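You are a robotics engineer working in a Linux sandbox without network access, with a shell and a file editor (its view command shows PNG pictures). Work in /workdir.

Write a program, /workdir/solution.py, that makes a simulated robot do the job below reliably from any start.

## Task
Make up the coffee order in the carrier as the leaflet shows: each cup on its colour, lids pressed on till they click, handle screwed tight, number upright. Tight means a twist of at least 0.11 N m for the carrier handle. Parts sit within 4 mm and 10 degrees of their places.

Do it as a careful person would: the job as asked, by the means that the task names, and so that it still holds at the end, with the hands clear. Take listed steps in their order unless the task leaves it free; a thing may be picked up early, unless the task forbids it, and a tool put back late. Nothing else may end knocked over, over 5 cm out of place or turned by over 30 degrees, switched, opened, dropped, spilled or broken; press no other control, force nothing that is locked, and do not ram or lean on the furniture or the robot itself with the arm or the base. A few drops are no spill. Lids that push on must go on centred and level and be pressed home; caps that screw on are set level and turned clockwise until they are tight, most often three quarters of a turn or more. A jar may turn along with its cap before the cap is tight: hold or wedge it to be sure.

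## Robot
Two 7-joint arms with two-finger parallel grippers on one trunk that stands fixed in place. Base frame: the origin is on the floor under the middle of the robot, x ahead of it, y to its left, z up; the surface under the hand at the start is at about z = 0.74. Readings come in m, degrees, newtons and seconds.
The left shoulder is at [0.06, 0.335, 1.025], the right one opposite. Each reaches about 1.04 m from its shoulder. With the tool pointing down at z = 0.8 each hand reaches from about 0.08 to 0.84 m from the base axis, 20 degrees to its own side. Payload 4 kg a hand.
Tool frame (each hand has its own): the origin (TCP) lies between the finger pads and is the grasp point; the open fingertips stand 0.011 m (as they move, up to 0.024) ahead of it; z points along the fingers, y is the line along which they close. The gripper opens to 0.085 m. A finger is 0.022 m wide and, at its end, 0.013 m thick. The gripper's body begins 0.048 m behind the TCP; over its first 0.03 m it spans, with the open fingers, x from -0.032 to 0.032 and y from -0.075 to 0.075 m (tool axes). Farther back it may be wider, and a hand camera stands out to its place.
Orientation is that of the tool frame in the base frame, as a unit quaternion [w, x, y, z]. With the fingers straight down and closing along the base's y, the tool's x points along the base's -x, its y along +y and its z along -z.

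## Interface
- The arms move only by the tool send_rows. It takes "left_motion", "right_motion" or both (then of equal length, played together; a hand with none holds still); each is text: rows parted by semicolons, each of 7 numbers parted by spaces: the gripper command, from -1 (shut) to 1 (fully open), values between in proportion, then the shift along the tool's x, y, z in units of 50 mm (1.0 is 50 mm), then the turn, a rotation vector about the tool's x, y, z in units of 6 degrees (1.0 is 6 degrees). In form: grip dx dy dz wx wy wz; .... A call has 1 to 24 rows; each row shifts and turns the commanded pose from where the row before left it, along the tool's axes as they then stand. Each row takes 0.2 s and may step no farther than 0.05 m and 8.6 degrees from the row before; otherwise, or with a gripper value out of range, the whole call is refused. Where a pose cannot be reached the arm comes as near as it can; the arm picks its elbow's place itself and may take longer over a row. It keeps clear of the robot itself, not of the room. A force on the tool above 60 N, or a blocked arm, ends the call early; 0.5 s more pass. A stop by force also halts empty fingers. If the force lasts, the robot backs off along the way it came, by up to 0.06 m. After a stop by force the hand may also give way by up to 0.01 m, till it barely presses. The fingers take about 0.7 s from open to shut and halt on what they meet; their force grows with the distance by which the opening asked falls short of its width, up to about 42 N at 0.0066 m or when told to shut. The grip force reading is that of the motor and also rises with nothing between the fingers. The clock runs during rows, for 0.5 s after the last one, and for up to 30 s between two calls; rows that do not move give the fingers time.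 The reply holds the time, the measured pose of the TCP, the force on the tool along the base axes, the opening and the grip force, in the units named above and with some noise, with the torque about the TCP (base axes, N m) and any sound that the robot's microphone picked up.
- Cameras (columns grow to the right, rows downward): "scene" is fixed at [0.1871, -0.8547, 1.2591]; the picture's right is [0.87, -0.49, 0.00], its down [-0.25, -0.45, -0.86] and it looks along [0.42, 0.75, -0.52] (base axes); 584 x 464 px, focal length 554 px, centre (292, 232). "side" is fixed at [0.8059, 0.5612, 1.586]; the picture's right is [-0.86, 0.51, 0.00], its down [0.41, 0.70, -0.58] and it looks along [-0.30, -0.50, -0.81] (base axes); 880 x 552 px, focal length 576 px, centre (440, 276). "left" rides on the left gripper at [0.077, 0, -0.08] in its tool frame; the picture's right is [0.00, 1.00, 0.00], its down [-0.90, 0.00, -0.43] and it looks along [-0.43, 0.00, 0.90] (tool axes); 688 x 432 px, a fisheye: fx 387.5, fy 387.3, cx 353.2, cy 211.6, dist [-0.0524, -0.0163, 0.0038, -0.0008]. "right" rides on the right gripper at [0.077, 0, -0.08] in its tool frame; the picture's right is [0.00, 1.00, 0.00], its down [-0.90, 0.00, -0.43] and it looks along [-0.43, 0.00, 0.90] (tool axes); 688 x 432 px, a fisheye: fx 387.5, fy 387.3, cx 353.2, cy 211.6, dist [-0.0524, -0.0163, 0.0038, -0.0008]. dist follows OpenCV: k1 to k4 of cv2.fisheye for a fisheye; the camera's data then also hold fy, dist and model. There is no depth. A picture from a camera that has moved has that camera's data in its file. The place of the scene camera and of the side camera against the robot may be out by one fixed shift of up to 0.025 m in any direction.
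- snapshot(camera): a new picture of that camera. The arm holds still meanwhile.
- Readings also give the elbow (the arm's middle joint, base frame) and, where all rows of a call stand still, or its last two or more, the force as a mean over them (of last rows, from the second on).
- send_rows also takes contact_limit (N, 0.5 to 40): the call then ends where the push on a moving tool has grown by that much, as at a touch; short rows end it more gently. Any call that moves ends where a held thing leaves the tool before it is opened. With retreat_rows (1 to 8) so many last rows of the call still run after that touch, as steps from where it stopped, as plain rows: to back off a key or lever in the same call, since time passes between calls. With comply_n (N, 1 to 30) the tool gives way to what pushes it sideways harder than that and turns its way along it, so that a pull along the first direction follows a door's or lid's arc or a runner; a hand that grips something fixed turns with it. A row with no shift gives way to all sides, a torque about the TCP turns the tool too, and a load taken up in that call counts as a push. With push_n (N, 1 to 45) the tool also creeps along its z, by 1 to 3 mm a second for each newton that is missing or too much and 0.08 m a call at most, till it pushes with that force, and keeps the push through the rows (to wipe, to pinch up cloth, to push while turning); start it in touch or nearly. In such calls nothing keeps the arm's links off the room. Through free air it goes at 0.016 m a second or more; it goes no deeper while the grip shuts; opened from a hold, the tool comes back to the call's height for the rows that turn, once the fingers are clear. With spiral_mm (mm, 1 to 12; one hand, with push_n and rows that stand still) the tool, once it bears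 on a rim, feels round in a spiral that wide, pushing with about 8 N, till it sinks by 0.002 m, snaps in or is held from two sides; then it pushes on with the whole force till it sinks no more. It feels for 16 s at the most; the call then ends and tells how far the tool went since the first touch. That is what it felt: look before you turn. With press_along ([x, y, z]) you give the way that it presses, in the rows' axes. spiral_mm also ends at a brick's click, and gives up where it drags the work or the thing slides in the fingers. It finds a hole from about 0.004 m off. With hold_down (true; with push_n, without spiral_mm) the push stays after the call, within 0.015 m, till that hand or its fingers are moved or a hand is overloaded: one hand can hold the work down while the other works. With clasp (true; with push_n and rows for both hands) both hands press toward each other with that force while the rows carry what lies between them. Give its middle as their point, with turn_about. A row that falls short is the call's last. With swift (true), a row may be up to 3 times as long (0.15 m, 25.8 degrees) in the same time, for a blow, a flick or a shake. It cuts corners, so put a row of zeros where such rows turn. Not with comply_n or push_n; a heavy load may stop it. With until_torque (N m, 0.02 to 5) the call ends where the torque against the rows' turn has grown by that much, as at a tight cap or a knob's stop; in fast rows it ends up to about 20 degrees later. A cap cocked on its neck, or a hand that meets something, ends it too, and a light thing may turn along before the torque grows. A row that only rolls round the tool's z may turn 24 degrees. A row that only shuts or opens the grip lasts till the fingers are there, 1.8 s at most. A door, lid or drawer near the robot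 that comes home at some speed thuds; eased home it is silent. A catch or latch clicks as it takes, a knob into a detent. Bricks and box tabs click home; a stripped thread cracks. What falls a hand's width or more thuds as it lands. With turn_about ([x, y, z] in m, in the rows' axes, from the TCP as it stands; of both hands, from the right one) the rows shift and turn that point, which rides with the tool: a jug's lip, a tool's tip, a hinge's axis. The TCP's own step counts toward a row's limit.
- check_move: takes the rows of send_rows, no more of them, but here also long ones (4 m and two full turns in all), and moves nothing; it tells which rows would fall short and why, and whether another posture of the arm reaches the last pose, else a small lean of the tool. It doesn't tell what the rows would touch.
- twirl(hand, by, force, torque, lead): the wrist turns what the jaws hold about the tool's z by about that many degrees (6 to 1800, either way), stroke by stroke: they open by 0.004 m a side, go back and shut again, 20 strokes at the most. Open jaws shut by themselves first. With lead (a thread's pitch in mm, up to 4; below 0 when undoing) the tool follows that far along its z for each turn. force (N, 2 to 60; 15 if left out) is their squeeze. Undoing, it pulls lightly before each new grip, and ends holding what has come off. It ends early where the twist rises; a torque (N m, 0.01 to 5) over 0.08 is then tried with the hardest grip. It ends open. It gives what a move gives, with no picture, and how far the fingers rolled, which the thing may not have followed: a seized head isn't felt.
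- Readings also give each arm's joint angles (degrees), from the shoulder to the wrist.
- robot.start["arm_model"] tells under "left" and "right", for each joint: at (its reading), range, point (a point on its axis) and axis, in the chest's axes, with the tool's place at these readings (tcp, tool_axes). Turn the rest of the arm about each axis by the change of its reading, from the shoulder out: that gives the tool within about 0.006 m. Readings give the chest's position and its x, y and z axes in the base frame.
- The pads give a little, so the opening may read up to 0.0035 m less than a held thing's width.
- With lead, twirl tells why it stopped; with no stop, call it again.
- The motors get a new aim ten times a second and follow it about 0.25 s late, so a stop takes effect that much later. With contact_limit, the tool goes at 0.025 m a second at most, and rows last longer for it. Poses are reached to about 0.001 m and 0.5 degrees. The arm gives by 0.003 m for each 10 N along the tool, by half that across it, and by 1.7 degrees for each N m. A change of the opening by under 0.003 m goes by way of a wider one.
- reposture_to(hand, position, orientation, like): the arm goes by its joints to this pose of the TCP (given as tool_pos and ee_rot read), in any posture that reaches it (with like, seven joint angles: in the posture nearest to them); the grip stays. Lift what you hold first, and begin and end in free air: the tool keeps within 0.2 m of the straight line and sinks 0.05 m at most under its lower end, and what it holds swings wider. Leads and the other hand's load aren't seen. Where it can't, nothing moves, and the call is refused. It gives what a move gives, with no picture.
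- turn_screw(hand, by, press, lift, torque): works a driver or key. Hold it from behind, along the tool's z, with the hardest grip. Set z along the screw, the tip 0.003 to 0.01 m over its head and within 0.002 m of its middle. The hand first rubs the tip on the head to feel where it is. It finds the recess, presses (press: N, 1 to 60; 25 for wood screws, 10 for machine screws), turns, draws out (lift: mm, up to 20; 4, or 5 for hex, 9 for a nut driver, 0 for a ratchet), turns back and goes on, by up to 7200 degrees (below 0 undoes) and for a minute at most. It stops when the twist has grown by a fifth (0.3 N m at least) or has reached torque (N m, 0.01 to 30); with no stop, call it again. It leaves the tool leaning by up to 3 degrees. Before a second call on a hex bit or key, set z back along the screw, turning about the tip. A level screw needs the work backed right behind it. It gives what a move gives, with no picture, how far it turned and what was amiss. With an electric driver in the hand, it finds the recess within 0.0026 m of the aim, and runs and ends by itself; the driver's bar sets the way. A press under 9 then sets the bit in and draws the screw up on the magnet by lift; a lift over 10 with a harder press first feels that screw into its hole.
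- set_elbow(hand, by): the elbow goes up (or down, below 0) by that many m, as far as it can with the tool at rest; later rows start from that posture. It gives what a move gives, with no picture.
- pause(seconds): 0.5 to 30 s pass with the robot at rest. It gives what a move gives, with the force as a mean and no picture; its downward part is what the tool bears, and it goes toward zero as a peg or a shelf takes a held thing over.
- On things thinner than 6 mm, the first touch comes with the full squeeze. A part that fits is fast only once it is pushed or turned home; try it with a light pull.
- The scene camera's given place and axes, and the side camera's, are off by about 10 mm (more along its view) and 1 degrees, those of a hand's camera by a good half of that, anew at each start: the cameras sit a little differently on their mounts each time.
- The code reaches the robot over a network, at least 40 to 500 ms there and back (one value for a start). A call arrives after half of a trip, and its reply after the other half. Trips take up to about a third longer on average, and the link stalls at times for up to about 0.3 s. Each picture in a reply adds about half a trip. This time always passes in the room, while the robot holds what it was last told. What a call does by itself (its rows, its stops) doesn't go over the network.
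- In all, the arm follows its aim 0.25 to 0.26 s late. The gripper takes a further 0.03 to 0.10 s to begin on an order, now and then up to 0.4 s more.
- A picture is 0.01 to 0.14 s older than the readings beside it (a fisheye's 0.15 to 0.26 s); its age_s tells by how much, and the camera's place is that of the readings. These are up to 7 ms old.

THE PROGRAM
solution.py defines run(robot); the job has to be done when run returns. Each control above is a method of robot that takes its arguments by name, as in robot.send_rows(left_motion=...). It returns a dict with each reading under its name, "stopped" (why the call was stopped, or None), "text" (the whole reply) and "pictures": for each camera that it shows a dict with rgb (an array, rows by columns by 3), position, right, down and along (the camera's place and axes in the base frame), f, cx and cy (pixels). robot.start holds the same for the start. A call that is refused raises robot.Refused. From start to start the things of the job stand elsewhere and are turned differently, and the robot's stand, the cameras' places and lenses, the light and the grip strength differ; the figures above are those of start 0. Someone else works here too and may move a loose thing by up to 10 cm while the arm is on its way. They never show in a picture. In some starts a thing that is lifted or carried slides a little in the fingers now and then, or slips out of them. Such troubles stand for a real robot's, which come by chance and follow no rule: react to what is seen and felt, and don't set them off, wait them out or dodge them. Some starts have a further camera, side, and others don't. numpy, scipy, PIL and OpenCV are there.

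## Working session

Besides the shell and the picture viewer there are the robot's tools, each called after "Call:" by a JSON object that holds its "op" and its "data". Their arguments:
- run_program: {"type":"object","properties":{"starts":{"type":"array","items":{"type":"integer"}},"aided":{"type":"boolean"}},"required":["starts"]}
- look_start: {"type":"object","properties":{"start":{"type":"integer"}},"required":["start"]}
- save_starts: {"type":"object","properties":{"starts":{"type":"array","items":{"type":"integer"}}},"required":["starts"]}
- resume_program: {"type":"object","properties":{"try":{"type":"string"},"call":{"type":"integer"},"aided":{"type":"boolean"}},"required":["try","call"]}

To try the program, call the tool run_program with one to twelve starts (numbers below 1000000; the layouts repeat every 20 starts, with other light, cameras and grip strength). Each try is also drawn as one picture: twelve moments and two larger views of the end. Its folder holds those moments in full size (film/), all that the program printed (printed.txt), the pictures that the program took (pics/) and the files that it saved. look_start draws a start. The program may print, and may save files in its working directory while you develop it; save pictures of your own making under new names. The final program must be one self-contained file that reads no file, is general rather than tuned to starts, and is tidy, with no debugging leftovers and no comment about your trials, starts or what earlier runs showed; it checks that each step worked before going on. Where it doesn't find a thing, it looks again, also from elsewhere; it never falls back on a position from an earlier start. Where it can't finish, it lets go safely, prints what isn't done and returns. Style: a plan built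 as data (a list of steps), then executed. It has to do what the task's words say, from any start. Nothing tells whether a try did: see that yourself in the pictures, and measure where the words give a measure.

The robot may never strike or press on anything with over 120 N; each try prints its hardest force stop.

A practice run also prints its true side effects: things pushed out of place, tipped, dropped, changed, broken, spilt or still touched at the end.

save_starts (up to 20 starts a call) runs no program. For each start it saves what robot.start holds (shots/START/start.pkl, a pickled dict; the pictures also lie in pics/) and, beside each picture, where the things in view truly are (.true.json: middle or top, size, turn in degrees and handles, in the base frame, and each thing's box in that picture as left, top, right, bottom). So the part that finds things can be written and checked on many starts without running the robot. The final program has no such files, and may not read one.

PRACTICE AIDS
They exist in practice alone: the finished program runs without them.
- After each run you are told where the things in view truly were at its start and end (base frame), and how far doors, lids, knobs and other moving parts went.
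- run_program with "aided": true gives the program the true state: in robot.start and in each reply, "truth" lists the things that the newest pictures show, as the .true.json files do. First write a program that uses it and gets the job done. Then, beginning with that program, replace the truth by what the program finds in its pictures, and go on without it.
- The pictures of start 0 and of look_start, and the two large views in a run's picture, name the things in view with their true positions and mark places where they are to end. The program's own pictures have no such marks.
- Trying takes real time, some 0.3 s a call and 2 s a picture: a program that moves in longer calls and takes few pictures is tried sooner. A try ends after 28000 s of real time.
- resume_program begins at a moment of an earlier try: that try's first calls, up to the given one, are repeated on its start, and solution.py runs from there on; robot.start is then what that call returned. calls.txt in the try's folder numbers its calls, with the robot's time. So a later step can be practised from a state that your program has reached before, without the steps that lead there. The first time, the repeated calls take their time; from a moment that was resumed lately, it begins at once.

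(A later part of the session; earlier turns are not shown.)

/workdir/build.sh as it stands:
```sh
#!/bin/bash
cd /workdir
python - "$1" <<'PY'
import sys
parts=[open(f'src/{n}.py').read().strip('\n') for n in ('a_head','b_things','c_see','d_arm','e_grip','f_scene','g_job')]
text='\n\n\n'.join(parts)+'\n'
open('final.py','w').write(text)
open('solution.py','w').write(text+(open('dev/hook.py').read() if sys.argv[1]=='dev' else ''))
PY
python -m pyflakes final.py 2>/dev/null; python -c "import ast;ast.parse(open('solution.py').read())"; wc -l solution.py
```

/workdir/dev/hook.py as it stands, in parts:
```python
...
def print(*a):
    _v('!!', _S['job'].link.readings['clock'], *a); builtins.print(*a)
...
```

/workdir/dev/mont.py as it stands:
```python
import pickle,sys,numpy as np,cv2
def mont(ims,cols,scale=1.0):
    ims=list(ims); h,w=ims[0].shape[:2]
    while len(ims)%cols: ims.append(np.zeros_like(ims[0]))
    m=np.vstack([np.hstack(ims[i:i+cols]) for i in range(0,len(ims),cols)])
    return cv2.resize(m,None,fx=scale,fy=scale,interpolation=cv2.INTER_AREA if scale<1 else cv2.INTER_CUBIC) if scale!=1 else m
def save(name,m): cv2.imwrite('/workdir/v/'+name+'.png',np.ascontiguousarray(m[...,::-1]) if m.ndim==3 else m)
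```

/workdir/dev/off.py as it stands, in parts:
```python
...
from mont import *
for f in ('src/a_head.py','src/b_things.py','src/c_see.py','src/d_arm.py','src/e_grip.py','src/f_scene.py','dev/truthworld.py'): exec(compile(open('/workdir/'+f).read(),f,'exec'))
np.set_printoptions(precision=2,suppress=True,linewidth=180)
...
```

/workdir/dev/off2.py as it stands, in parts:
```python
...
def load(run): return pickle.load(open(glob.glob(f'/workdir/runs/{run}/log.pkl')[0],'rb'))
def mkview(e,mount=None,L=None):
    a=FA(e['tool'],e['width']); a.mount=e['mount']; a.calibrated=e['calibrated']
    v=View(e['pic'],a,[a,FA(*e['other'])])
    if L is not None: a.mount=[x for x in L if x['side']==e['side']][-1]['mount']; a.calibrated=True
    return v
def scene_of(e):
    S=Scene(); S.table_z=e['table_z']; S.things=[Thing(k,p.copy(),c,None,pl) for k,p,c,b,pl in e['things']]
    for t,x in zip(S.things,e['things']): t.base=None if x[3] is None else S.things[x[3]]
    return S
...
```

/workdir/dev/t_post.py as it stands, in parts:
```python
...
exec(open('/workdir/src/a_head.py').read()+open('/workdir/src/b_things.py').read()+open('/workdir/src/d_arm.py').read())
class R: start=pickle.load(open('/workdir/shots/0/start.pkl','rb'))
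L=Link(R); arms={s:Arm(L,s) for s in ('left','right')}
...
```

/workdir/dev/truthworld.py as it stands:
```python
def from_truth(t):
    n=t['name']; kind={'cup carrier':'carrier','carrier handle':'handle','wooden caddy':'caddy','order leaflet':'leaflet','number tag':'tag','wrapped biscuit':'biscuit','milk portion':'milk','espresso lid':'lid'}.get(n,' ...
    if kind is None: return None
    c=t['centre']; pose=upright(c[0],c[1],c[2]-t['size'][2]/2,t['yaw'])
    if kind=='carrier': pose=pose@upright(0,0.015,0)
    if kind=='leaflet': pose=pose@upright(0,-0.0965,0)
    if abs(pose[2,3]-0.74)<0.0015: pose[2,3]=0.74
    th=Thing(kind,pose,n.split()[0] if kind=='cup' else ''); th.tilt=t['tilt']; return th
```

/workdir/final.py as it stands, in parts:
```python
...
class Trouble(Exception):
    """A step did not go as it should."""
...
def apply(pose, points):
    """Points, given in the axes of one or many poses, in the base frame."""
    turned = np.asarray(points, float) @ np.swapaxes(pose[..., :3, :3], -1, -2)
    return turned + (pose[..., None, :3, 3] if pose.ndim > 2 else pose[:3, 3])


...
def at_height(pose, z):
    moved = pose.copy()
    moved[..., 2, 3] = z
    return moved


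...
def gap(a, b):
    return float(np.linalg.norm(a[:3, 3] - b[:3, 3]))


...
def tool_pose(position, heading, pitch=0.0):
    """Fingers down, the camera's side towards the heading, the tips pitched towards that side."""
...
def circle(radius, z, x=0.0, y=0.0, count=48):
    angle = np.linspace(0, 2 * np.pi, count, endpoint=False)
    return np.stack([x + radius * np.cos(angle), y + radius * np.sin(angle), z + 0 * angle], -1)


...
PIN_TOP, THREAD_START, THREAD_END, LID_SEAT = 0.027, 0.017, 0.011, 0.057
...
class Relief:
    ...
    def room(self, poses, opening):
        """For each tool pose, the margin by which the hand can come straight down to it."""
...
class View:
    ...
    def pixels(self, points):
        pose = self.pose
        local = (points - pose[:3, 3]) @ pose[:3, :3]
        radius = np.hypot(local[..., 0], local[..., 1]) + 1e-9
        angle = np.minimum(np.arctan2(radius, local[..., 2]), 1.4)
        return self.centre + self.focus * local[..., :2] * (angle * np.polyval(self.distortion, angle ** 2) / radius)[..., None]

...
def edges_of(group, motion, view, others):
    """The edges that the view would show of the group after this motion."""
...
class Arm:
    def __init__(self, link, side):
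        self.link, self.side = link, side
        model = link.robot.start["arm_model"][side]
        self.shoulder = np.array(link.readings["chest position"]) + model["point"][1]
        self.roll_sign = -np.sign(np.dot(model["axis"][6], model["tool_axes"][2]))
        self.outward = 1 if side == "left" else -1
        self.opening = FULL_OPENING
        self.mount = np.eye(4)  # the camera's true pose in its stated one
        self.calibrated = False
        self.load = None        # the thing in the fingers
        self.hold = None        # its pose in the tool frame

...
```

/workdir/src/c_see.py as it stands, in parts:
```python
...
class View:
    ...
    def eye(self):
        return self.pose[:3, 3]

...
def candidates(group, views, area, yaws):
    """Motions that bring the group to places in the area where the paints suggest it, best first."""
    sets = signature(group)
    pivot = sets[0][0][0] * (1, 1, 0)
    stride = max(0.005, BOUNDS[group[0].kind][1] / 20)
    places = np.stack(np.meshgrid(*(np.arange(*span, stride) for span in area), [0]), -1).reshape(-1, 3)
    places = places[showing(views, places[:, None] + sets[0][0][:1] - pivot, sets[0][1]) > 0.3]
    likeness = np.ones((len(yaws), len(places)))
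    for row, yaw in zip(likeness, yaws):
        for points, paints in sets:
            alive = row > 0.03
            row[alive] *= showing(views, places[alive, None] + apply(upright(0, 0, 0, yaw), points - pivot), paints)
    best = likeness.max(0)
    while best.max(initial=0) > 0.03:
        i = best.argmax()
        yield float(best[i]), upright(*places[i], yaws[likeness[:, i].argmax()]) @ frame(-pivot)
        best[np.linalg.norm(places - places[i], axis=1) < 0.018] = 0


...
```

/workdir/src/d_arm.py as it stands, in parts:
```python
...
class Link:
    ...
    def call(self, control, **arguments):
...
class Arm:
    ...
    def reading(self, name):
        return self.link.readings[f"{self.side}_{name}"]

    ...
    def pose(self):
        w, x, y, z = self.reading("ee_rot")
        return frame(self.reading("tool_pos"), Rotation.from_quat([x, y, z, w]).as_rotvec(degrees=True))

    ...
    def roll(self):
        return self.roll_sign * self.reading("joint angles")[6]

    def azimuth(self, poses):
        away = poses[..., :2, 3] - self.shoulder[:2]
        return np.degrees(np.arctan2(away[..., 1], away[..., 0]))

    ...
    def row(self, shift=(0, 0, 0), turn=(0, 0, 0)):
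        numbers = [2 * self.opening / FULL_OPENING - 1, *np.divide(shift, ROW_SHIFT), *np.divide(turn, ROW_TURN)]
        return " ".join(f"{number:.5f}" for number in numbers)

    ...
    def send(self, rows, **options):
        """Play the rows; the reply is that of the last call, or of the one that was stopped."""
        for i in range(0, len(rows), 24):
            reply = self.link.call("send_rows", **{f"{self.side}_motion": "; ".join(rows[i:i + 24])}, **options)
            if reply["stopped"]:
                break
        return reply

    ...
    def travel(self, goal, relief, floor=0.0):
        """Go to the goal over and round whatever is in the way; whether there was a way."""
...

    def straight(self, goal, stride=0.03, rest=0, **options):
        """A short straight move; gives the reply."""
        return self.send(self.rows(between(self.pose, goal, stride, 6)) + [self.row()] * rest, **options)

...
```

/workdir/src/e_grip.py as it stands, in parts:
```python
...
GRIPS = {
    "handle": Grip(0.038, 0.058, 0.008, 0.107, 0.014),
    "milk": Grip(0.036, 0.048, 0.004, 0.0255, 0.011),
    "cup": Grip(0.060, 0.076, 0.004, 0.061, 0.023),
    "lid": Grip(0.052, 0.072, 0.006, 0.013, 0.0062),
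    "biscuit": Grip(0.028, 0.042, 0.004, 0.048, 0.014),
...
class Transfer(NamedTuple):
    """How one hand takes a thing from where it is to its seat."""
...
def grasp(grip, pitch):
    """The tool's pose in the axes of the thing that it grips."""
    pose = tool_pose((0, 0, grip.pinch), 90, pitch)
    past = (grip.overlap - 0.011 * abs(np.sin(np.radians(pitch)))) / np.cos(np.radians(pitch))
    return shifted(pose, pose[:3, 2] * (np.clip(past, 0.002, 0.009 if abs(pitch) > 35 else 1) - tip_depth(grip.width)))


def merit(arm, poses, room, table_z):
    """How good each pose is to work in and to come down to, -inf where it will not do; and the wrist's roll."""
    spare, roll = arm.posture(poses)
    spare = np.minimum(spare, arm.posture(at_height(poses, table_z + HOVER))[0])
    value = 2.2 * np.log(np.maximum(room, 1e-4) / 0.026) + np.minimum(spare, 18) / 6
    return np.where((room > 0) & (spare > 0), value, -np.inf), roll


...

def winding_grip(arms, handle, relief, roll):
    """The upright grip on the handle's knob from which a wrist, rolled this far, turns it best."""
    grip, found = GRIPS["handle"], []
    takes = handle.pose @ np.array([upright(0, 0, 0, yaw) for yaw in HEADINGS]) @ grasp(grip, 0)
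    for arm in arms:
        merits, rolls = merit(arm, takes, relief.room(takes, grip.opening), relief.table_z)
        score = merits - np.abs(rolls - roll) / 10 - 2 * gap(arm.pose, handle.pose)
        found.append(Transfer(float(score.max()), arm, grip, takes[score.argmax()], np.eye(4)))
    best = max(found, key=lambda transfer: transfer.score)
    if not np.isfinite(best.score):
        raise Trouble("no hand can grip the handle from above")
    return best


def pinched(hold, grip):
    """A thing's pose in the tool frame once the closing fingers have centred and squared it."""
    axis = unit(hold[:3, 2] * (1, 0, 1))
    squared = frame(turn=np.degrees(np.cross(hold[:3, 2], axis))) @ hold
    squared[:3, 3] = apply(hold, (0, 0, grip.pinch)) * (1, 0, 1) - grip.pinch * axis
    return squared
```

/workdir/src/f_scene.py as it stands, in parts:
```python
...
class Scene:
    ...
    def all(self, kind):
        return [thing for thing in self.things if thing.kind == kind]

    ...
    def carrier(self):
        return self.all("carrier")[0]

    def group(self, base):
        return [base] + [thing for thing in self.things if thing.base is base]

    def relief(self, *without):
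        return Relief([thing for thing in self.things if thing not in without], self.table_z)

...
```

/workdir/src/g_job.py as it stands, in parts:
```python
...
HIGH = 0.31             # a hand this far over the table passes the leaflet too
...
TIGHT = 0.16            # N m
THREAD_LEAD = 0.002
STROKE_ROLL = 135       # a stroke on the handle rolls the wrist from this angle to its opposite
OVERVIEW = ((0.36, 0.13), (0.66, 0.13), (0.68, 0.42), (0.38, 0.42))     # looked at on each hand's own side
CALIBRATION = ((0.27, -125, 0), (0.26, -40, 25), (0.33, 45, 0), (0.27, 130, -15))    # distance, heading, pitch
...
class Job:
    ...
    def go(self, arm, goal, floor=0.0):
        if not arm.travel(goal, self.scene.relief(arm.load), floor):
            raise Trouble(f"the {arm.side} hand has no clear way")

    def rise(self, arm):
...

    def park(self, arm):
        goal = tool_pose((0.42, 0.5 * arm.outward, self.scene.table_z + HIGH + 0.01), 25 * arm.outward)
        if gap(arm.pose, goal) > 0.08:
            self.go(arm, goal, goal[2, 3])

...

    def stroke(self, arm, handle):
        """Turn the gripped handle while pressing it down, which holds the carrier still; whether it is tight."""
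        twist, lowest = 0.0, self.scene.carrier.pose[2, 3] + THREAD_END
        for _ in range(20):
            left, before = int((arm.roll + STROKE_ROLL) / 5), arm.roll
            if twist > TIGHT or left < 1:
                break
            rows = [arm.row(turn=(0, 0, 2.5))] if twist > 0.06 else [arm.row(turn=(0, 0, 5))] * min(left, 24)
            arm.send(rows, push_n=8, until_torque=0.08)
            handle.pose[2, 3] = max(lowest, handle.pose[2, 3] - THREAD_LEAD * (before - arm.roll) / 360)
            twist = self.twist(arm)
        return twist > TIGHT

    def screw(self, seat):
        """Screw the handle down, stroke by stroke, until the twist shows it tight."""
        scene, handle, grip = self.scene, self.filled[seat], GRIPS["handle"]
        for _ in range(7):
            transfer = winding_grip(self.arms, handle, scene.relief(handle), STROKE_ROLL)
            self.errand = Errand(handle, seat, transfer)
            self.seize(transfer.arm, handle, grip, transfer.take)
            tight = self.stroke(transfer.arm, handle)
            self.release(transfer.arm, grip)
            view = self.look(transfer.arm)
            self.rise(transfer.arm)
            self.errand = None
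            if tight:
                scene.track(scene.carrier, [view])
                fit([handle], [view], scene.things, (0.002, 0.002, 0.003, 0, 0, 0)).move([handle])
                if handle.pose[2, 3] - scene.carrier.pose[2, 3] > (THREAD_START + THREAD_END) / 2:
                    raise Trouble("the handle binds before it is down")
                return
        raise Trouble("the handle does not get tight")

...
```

View /workdir/v/t1.png

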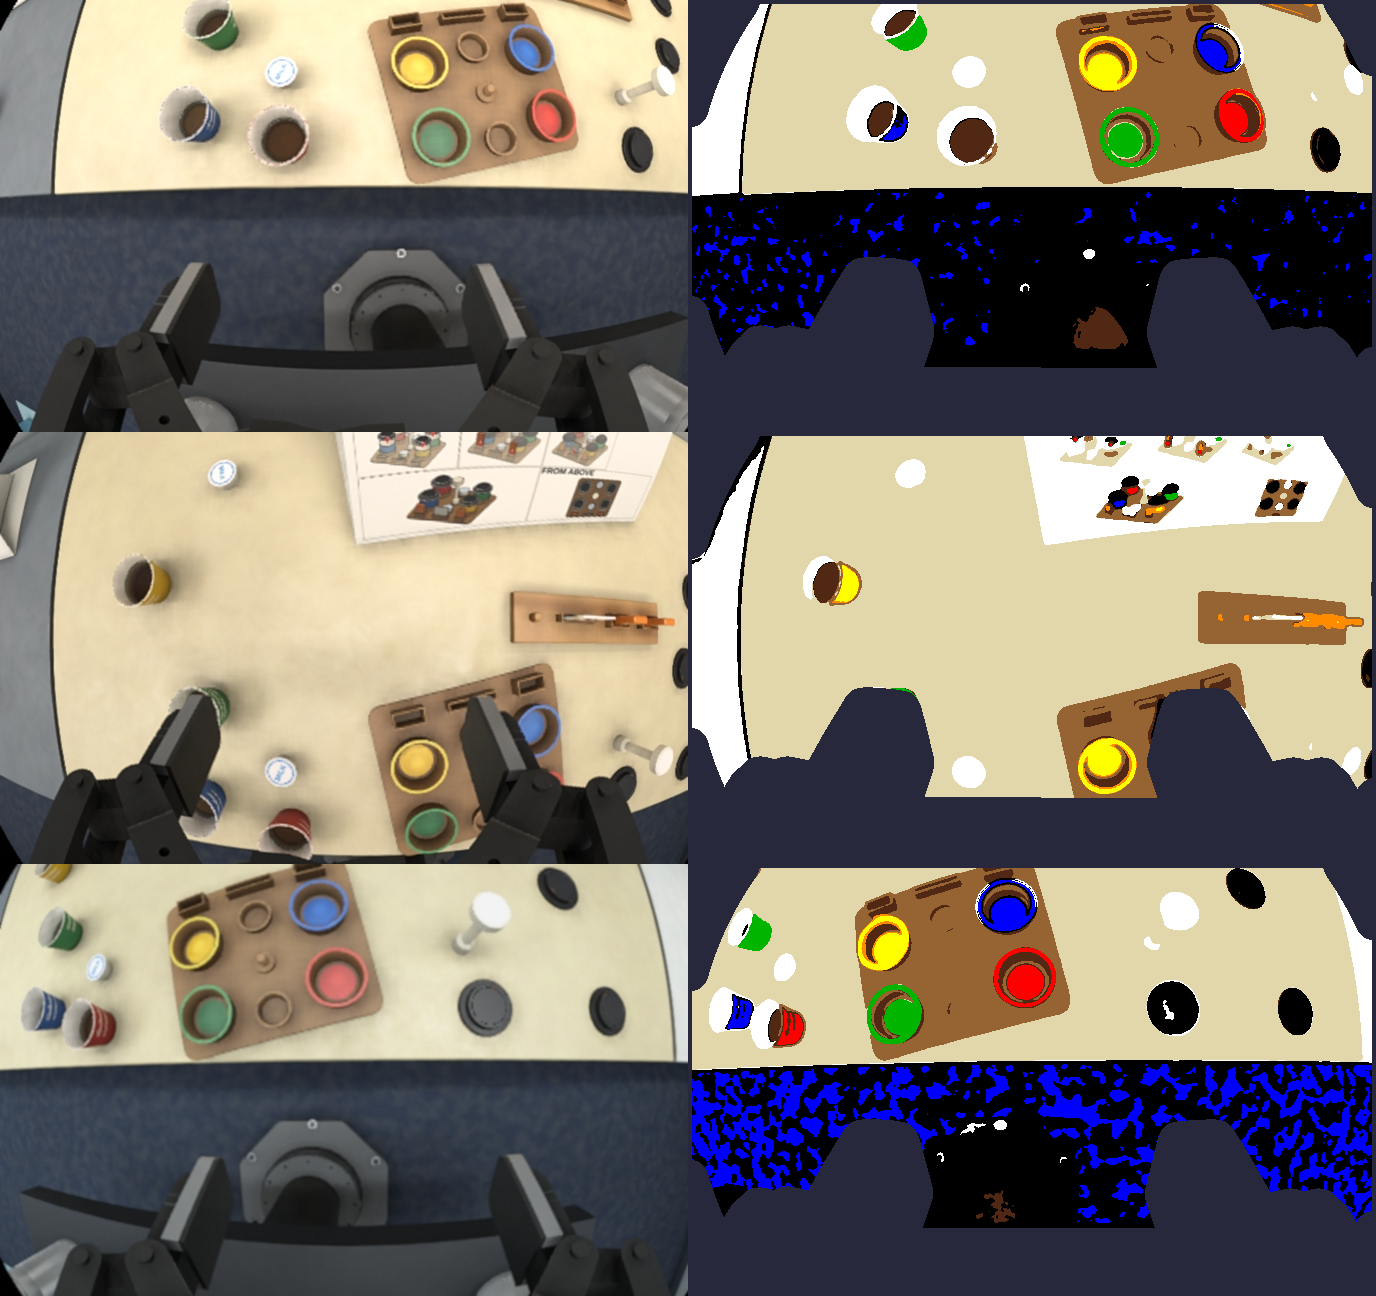

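```bash
cd /workdir; python - <<'EOF'
def sub(p,a,b):
    s=open(p).read(); assert s.count(a)==1,(p,a,s.count(a)); open(p,'w').write(s.replace(a,b))
p='src/c_see.py'
sub(p,"    likeness = np.ones((len(yaws), len(places)))\n","    likeness, least = np.ones((len(yaws), len(places))), 0.06 / len(sets)\n")
sub(p,"alive = row > 0.03","alive = row > least")
sub(p,"while best.max(initial=0) > 0.03:","while best.max(initial=0) > least:")
sub(p,"yield float(best[i]), upright","yield float(best[i]) ** (2 / len(sets)), upright")
p='src/e_grip.py'
s=open(p).read(); a=s.index('def winding_grip'); b=s.index('def pinched')
s=s[:a]+'''def winding_grip(arms, handle, relief, roll):
    """The best upright grip on the handle's knob with a wrist that is wound back by about this roll."""
    grip, found = GRIPS["handle"], []
    for arm in arms:
        less = np.arange(0, 91, 10)
        takes = tool_pose(apply(handle.pose, grasp(grip, 0)[:3, 3]), arm.azimuth(handle.pose) + roll - less)
        score = merit(arm, takes, relief.room(takes, grip.opening), relief.table_z)[0] - less / 10 - 4 * gap(arm.pose, handle.pose)
        found.append(Transfer(float(score.max()), arm, grip, takes[score.argmax()], np.eye(4)))
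    best = max(found, key=lambda transfer: transfer.score)
    if not np.isfinite(best.score):
        raise Trouble("no hand can grip the handle from above")
    return best


'''+s[b:]
open(p,'w').write(s)
p='src/d_arm.py'
sub(p,'''    def straight(self''','''    def untangle(self, goal):
        """Rise to the goal's height and go there by the joints, into a posture like the first one."""
        self.straight(at_height(self.pose, max(self.pose[2, 3], goal[2, 3])))
        x, y, z, w = Rotation.from_matrix(goal[:3, :3]).as_quat().tolist()
        self.link.call("reposture_to", hand=self.side, position=goal[:3, 3].tolist(), orientation=[w, x, y, z],
                       like=[*self.link.robot.start[f"{self.side}_joint angles"][:6], 0.0])

    def straight(self''')
p='src/g_job.py'
s=open(p).read(); a=s.index('    def stroke('); b=s.index('    def screw(')
s=s[:a]+'''    def stroke(self, arm, handle):
        """Turn the gripped handle while pressing it down, which holds the carrier still; whether it is tight."""
        twist, small_steps = 0.0, 0
        for _ in range(30):
            rows, before = int((arm.roll + STROKE_ROLL) / 5), arm.roll
            if twist > TIGHT or rows < 1:
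                break
            if arm.reading("contact_force")[2] < 0.6 * PRESS:
                arm.send([arm.row()] * 6, push_n=PRESS)
            if small_steps > 0 or twist > 0.05:
                arm.send([arm.row(turn=(0, 0, 2.5))], push_n=PRESS)
                small_steps -= 1
            elif arm.send([arm.row(turn=(0, 0, 5))] * min(rows, 24), push_n=PRESS, until_torque=0.08)["stopped"]:
                small_steps = 4
            sunk = handle.pose[2, 3] - THREAD_LEAD * (before - arm.roll) / 360
            handle.pose[2, 3] = max(sunk, self.scene.carrier.pose[2, 3] + THREAD_END)
            twist = self.twist(arm)
        return twist > TIGHT

'''+s[b:]
open(p,'w').write(s)
sub(p,"THREAD_LEAD = 0.002\n","PRESS = 10              # N, on the handle while it is turned\nTHREAD_LEAD = 0.002\n")
sub(p,"((0.36, 0.13), (0.66, 0.13), (0.68, 0.42), (0.38, 0.42))","((0.39, 0.13), (0.68, 0.13), (0.70, 0.42), (0.38, 0.42))")
sub(p,'''        if not arm.travel(goal, self.scene.relief(arm.load), floor):
            raise Trouble(f"the {arm.side} hand has no clear way")
''','''        relief = self.scene.relief(arm.load)
        if not arm.travel(goal, relief, floor):
            if not arm.load:
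                arm.untangle(self.parking(arm))
            if not arm.travel(goal, relief, floor):
                raise Trouble(f"the {arm.side} hand has no clear way")
''')
sub(p,'''    def park(self, arm):
        goal = tool_pose((0.42, 0.5 * arm.outward, self.scene.table_z + HIGH + 0.01), 25 * arm.outward)
''','''    def parking(self, arm):
        return tool_pose((0.42, 0.5 * arm.outward, self.scene.table_z + HIGH + 0.01), 25 * arm.outward)

    def park(self, arm):
        goal = self.parking(arm)
''')
EOF
./build.sh dev; python dev/t_plan.py 0 4 7 | cut -c1-60
```

```text
1575 solution.py
0 hR0:26/26 screwr118 mL-8:18/4 mL20:26/4 cL8:26/26 cL0:26/1
4 hL0:26/26 screwl135 mL14:26/4 mL-14:26/4 cL-8:26/26 cL0:26
7 hR0:26/26 screwl120 mL-14:26/4 mL14:26/4 cL8:26/26 cL0:26/
```

Call:
{"op": "run_program", "data": {"starts": [0], "aided": true}}

```text
start 0: the program ran to its end; ended at 1091 s after 554 calls; force stops 0; side effects: none; picture: runs/011_start0/film.png
truly, at the start (base frame, m): cup carrier middle [0.506, -0.026, 0.754], turned 103.0 degrees; red espresso cup middle [0.428, 0.201, 0.771], turned -167.0 degrees; green espresso cup middle [0.576, 0.294, 0.771], turned -146.0 degrees; blue espresso cup middle [0.458, 0.308, 0.771], turned -167.0 degrees; yellow espresso cup middle [0.723, 0.374, 0.771], turned -81.0 degrees; milk portion middle [0.508, 0.207, 0.753], turned -25.0 degrees; wrapped biscuit middle [0.685, -0.218, 0.784], turned -90.0 degrees; milk portion middle [0.854, 0.284, 0.753], turned -169.0 degrees; wrapped biscuit middle [0.685, -0.283, 0.784], turned -90.0 degrees; number tag middle [0.685, -0.146, 0.784], turned -90.0 degrees; espresso lid middle [0.445, -0.465, 0.748], turned 127.0 degrees; espresso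 lid middle [0.741, -0.444, 0.748], turned 50.0 degrees; espresso lid middle [0.439, -0.279, 0.748], turned 72.0 degrees; espresso lid middle [0.616, -0.409, 0.748], turned -145.0 degrees; carrier handle middle [0.513, -0.255, 0.797], turned 66.0 degrees; wooden caddy middle [0.685, -0.188, 0.755], turned -90.0 degrees
truly, at the end (base frame, m): cup carrier middle [0.505, -0.027, 0.754], turned 103.0 degrees; red espresso cup middle [0.464, -0.113, 0.776], turned 137.0 degrees; green espresso cup middle [0.43, 0.031, 0.776], turned 97.0 degrees; blue espresso cup middle [0.551, -0.093, 0.776], turned -154.0 degrees; yellow espresso cup middle [0.517, 0.051, 0.776], turned -78.0 degrees; milk portion middle [0.548, -0.017, 0.758], turned -61.0 degrees; wrapped biscuit middle [0.571, 0.064, 0.775], turned 103.0 degrees; milk portion middle [0.434, -0.045, 0.758], turned 155.0 degrees; wrapped biscuit middle [0.606, -0.079, 0.775], turned 104.0 degrees; number tag middle [0.588, -0.007, 0.775], turned 104.0 degrees; espresso lid middle [0.517, 0.051, 0.81], turned -130.0 degrees; espresso lid middle [0.464, -0.113, 0.81], turned 54.0 degrees; espresso lid middle [0.551, -0.093, 0.81], turned 125.0 degrees; espresso lid middle [0.43, 0.031, 0.81], turned -92.0 degrees; carrier handle middle [0.491, -0.031, 0.809], turned 96.0 degrees
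press the lids on: the fingers did not close on the lid
put in the biscuits: the biscuit does not go into its place
The order is made up.
```

```bash
cd /workdir; f=runs/011_start0/verbose.txt; grep -n 'twist' $f | tail -n 14 | cut -c1-110; grep -n -B9 -A10 'did not close' $f | cut -c1-150;  awk '/^biscuit ->/{p=1} p' $f | cut -c1-150 | head -n 70
```

```text
43:    twist 0.015 roll -60 [-1.5, -2.0, 10.4] [ 0.4918 -0.0306  0.8723]
44:    twist 0.030 roll -131 [-3.3, -0.6, 9.2] [ 0.4908 -0.0304  0.8719]
53:    twist 0.010 roll 53 [-2.5, 0.1, 11.5] [ 0.4916 -0.0298  0.8711]
54:    twist 0.010 roll -58 [-2.0, -0.9, 10.2] [ 0.4917 -0.0302  0.8701]
55:    twist -0.020 roll -130 [-2.5, -0.3, 10.8] [ 0.4914 -0.03    0.8697]
64:    twist 0.020 roll 53 [1.2, 0.8, 9.6] [ 0.4924 -0.0293  0.8692]
65:    twist 0.000 roll -58 [-0.2, -0.2, 10.5] [ 0.492  -0.0308  0.8686]
66:    twist 0.010 roll -130 [-1.4, 0.0, 8.2] [ 0.4912 -0.0305  0.8681]
76:    twist 0.000 roll 56 [-1.6, 0.6, 0.4] [ 0.4923 -0.0297  0.8691]
77:    twist 0.098 roll 54 [-2.1, -0.7, 9.5] [ 0.4926 -0.0295  0.869 ]
78:    twist 0.117 roll 52 [-2.2, -0.9, 8.7] [ 0.4928 -0.0296  0.869 ]
79:    twist 0.155 roll 50 [-2.0, -0.6, 9.9] [ 0.4929 -0.0296  0.8691]
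80:    twist 0.150 roll 47 [-2.1, -0.5, 8.4] [ 0.493  -0.0296  0.8691]
81:    twist 0.175 roll 45 [-2.0, -0.2, 10.3] [ 0.4932 -0.0296  0.8691]
202-  look 65 right 626.6 [ 0.739 -0.441  0.899] h149 p-8
203-     track lid True [0.88] by [-0.3  0.1 -0.2] err [-0.3 -1.2 -1.2] tilt 0.0/0
204-    > send_rows 629.1 ['right hand out of reach, approached as far as the arm can: row 3 (row 3: joint 1, 7 at its']
205-    > send_rows 630.3 ['right hand out of reach, approached as far as the arm can: row 2 (row 2: joint 1, 7 at its']
206-    > send_rows 631.5 ['right hand out of reach, approached as far as the arm can: row 1 (row 1: joint 1, 7 at its']
207-    > send_rows 633.2 ['right hand out of reach, approached as far as the arm can: row 2 (row 2: joint 1, 7 at its']
208-    > send_rows 634.4 ['right hand out of reach, approached as far as the arm can: row 1 (row 1: joint 1, 7 at its']
209-    > send_rows 635.4 ['right hand out of reach, approached as far as the arm can: row 1 (row 1: joint 1, 7 at its']
210-    > send_rows 636.4 ['right hand out of reach, approached as far as the arm can: row 1 (row 1: joint 1, 7 at its']
211:!! 637.7 press the lids on: the fingers did not close on the lid
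212-  look 66 right 646.8 [ 0.508 -0.018  0.946] h35 p10
213-     track carrier True [0.72] by [-0.4 -0.2  0.2] err [-0.6 -0.4  0. ] tilt 0.0/0 yaw -0.0
214-  look 67 right 653.1 [ 0.756 -0.443  0.928] h-9 p10
215-     track lid True [0.87] by [0.3 0.4 0. ] err [-0.1 -0.9 -1.1] tilt 0.0/0
216-lid -> red (-0.074, 0.044, 0.062) right p0 score 6.4 653.1
217-    > check_move 653.1 ['right hand would fall short: row 4, 5, 6 (row 4: joint 1 at its end (1 is at the shoulder)']
218-    > check_move 653.1 ['right hand would fall short: row 3, 4 (row 3: joint 1 at its end (1 is at the shoulder); s']
219-    > check_move 653.1 ['right hand would fall short: row 8 (row 8: joint 1 at its end (1 is at the shoulder); shor']
220-    > check_move 653.1 ['right hand would fall short: row 10 (row 10: joint 1 at its end (1 is at the shoulder); sh']
221-    > check_move 653.1 ['right hand would fall short: row 3, 4, 5, 6 (row 3: joint 1 at its end (1 is at the should']
biscuit ->  (-0.074, -0.101, 0.005) right p0 score 1.4 731.9
  look 76 right 735.0 [ 0.685 -0.284  0.908] h0 p-0
     track caddy True [0.74] by [-0.6  0.1 -0.8] err [-1.6 -0.7  0.1] tilt 0.0/0 yaw 0.3
     track biscuit True [0.75] by [ 0.5  0.  -0. ] err [-0.7 -0.7 -1.4] tilt 0.8/0 yaw 0.3
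  look 77 right 737.6 [ 0.684 -0.282  0.847] h0 p-1
     track caddy True [0.72] by [-0.2  0.2 -0.2] err [-1.8 -0.4 -0.1] tilt 0.0/0 yaw 0.3
     track biscuit True [0.75] by [ 0.  -0.1 -0. ] err [-0.9 -0.5 -1.6] tilt 0.7/0 yaw 0.3
    gripped 0.028 20.1
  look 78 right 751.8 [ 0.609 -0.08   0.863] h-166 p0
     track_held biscuit None [0.75, 0.82, 0.69, 0.63, 0.6] by [ 1.3 -0.3 -1.8] err [ 1.4  0.  -4. ] tilt 0.3/1 yaw -0.1
     track carrier True [0.7] by [-0.1 -0.6 -0.1] err [-0.8 -1.4  0.1] tilt 0.0/0 yaw 0.2
    > send_rows 758.7 ['stopped in row 4 (right hand): ']
  look 79 right 758.7 [ 0.607 -0.08   0.823] h-166 p0
     track_held biscuit None [0.67, 0.64, 0.68, 0.66, 0.6] by [-0.1 -0.1  0. ] err [ 1.6 -1.1 -3.6] tilt 0.4/1 yaw 0.2
  look 80 right 761.3 [ 0.606 -0.078  0.864] h-166 p-0
     track_held biscuit None [0.84, 0.83, 0.69, 0.62, 0.65] by [ 0.3 -0.1 -0. ] err [ 1.9 -0.5 -3.6] tilt 0.4/0 yaw 0.2
     track carrier True [0.69] by [-0.  -0.4 -0.1] err [-0.8 -1.8 -0.1] tilt 0.0/0 yaw 0.2
    > send_rows 767.6 ['stopped in row 5 (right hand): ']
  look 81 right 767.6 [ 0.607 -0.078  0.82 ] h-166 p-0
     track_held biscuit None [0.69, 0.67, 0.63, 0.67, 0.64] by [ 0.2  0.1 -0. ] err [ 2.8  0.1 -3.6] tilt 0.7/0 yaw 0.1
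  look 82 right 770.4 [ 0.606 -0.079  0.865] h-166 p1
     track_held biscuit None [0.83, 0.81, 0.67, 0.51, 0.64] by [-0.4 -0.1 -0. ] err [ 1.6 -0.6 -3.5] tilt 0.4/1 yaw 0.2
     track carrier True [0.69] by [-0.1  0.2  0.1] err [-0.9 -1.5  0.1] tilt 0.0/0 yaw 1.2
    > send_rows 776.5 ['stopped in row 4 (right hand): ']
  look 83 right 776.5 [ 0.606 -0.079  0.823] h-166 p0
     track_held biscuit None [0.64, 0.69, 0.64, 0.68, 0.67] by [ 2.1  0.6 -9.7] err [  3.9   1.  -13.1] tilt 1.0/1 yaw 0.1
  look 84 right 779.1 [ 0.605 -0.079  0.864] h-166 p0
     track_held biscuit None [0.54, 0.48, 0.59, 0.46, 0.24] by [-0.3  0.1 -5.9] err [  3.8   0.5 -18.4] tilt 0.2/1 yaw -0.0
     track carrier True [0.69] by [-0.1 -0.  -0.2] err [-1.  -1.6 -0.1] tilt 0.0/0 yaw 1.1
    > send_rows 786.4 ['stopped in row 8 (right hand): ']
  look 85 right 786.4 [ 0.606 -0.08   0.823] h-166 p0
     track_held biscuit None [0.68, 0.69, 0.42, 0.44, 0.42] by [0.2 0.  0.1] err [  3.5   0.5 -19. ] tilt 0.3/1 yaw -0.1
  look 86 right 789.0 [ 0.606 -0.079  0.879] h-166 p0
     track_held biscuit None [0.42, 0.42, 0.43, 0.41, 0.39] by [0. 0. 0.] err [  4.1   0.4 -18.7] tilt 0.2/1 yaw 0.4
     track carrier True [0.69] by [0.2 0.1 0.1] err [-0.9 -1.4 -0. ] tilt 0.0/0 yaw 1.1
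    > send_rows 795.6 ['stopped in row 8 (right hand): ']
  look 87 right 795.6 [ 0.604 -0.078  0.823] h-166 p0
     track_held biscuit None [0.68, 0.66, 0.5, 0.41, 0.29] by [-0.1 -0.  -0. ] err [  3.4   0.5 -18.8] tilt 0.2/1 yaw -0.1
  look 88 right 798.1 [ 0.604 -0.079  0.879] h-166 p0
     track_held biscuit None [0.4, 0.69, 0.45, 0.4, 0.36] by [0. 0. 0.] err [  3.3   0.3 -18.9] tilt 0.3/1 yaw 0.3
     track carrier True [0.68] by [ 0.  -0.1  0.1] err [-0.8 -1.6  0. ] tilt 0.0/0 yaw 1.1
    > send_rows 805.9 ['stopped in row 8 (right hand): ']
  look 89 right 805.9 [ 0.605 -0.08   0.823] h-166 p-0
     track_held biscuit None [0.68, 0.63, 0.35, 0.37, 0.36] by [-0.1 -0.1  0. ] err [  3.3   0.6 -18.6] tilt 0.2/1 yaw 0.2
  look 90 right 808.3 [ 0.605 -0.08   0.879] h-166 p0
     track_held biscuit None [0.45, 0.42, 0.45, 0.43, 0.37] by [-0.1 -0.   0.1] err [  2.8  -0.1 -18.6] tilt 1.1/1 yaw 0.2
     track carrier True [0.68] by [-0.  0. -0.] err [-0.9 -1.5  0. ] tilt 0.0/0 yaw 1.1
    > send_rows 817.1 ['stopped in row 8 (right hand): ']
  look 91 right 817.1 [ 0.602 -0.08   0.823] h-166 p-1
     track_held biscuit None [0.61, 0.59, 0.42, 0.36, 0.17] by [ 0.1 -0.  -0. ] err [  4.1  -0.1 -18.6] tilt 0.1/0 yaw 0.2
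  look 92 right 819.7 [ 0.601 -0.08   0.879] h-166 p-1
     track_held biscuit None [0.4, 0.58, 0.43, 0.39, 0.34] by [0. 0. 0.] err [  3.6   0.1 -18.6] tilt 0.2/0 yaw 0.2
     track carrier True [0.69] by [-0.   0.  -0.1] err [-0.9 -1.5 -0. ] tilt 0.0/0 yaw 1.1
!! 828.7 put in the biscuits: the biscuit does not go into its place
  look 93 right 848.0 [ 0.508 -0.021  0.946] h35 p10
     track carrier True [0.7] by [0.3 0.6 0.1] err [-0.7 -0.9  0.1] tilt 0.0/0 yaw 0.9
  look 94 right 852.6 [ 0.702 -0.185  0.947] h13 p10
     track caddy True [0.86] by [ 1.7 -0.6  0.3] err [-1.1 -1.1  0.2] tilt 0.0/0 yaw 0.8
  look 95 right 855.6 [ 0.689 -0.17   1.03 ] h15 p10
     track biscuit True [0.6] by [ 0.4 -0.3 -0. ] err [ 0.1 -0.4 -1.4] tilt 1.2/0 yaw -0.5
biscuit ->  (0.074, -0.101, 0.005) right p0 score 2.3 855.6
  look 96 right 858.9 [ 0.686 -0.22   0.909] h1 p-0
     track caddy True [0.82] by [-0.3  0.2 -0. ] err [-1.4 -0.8  0.1] tilt 0.0/0 yaw 0.8
     track biscuit True [0.75] by [ 0.5  0.1 -0. ] err [-0.5 -0.7 -1.4] tilt 0.8/0 yaw 0.8
  look 97 right 861.7 [ 0.686 -0.219  0.846] h1 p-1
     track caddy True [0.74] by [-0.2 -0.1 -0.3] err [-1.6 -0.9 -0.1] tilt 0.0/0 yaw 0.7
     track biscuit True [0.74] by [ 0.  -0.1 -0. ] err [-0.7 -0.9 -1.7] tilt 0.8/0 yaw 0.7
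    gripped 0.028 20.0
  look 98 right 876.8 [0.573 0.065 0.862] h-166 p-1
     track_held biscuit None [0.82, 0.78, 0.62, 0.61, 0.6] by [ 0.2 -0.7 -0.1] err [ 1.5 -0.5 -2.6] tilt 0.7/1 yaw -0.2
```

```bash
cd /workdir; cat > dev/t2.py <<'EOF'
from off2 import *
L=load('011_start0')
ims=[]
for n in (77,78,79,98):
    e=L[n]; V=mkview(e); S=scene_of(L[n+1]) if n!=77 else scene_of(e); th=S.things[e['errand']]
    if e['hold'] is not None: th.pose=e['tool']@L[n+1]['hold'] if L[n+1]['hold'] is not None else e['tool']@e['hold']
    im=np.uint8(V.rgb).copy(); Z=3; o=np.array([230,130]); im=cv2.resize(im[130:400,230:480],None,fx=Z,fy=Z,interpolation=cv2.INTER_CUBIC)
    for g,c in (([th],(255,0,255)),([t for t in S.group(S.carrier if n!=77 else S.all('caddy')[0]) if t is not th],(0,255,255))):
        ed=edges_of(g,np.eye(4),V,[t for t in S.things if t not in g])
        for p in V.pixels(ed.points): cv2.circle(im,np.int32(((p-o+0.5)*Z-0.5)*16).tolist(),18,c,-1,cv2.LINE_AA,4)
    ims.append(im)
save('t2',mont(ims,2))
R=pickle.load(open('shots/0/start.pkl','rb')); print(R['arm_model']['right']['range'],R['arm_model']['left']['range']); print(np.array(R['arm_model']['right']['axis']),np.array(R['arm_model']['right']['point']),R['arm_model']['right']['at'])
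EOF
python dev/t2.py; head -c 600 runs/011_start0/calls.txt
```

```text
[[-175.0, 175.0], [-126.0, 126.0], [-175.0, 175.0], [2.0, 145.0], [-175.0, 175.0], [-117.0, 117.0], [-175.0, 175.0]] [[-175.0, 175.0], [-126.0, 126.0], [-175.0, 175.0], [2.0, 145.0], [-175.0, 175.0], [-117.0, 117.0], [-175.0, 175.0]]
[[ 0.     0.     1.   ]
 [ 0.363  0.932  0.   ]
 [-0.495  0.193 -0.847]
 [-0.469  0.762  0.447]
 [-0.759 -0.606  0.238]
 [-0.624  0.781  0.   ]
 [ 0.     0.     1.   ]] [[ 0.06  -0.33  -0.128]
 [ 0.058 -0.335  0.   ]
 [ 0.16  -0.382  0.178]
 [ 0.261 -0.417  0.359]
 [ 0.416 -0.286  0.313]
 [ 0.496 -0.222  0.287]
 [ 0.496 -0.221  0.12 ]] [-21.28, 32.07, -57.32, 86.75, 27.39, 76.23, 141.39]
1 0.3 s check_move
2 5.9 s send_rows
3 8.1 s send_rows
4 8.6 s check_move
5 14.4 s send_rows
6 15.8 s send_rows
7 16.0 s snapshot
8 16.7 s check_move
9 19.4 s send_rows
10 19.6 s snapshot
11 20.3 s check_move
12 22.9 s send_rows
13 23.2 s snapshot
14 23.8 s check_move
15 26.7 s send_rows
16 27.1 s snapshot
17 27.6 s check_move
18 30.2 s send_rows
19 30.6 s check_move
20 33.6 s send_rows
21 33.9 s snapshot
22 34.5 s check_move
23 37.1 s send_rows
24 37.4 s snapshot
25 38.0 s check_move
26 40.6 s send_rows
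27 40.9 s snapshot
28 41.5 s check_move
29 44.6 s send_rows
30 44.9 s snapshot
31 54.9 s c
```

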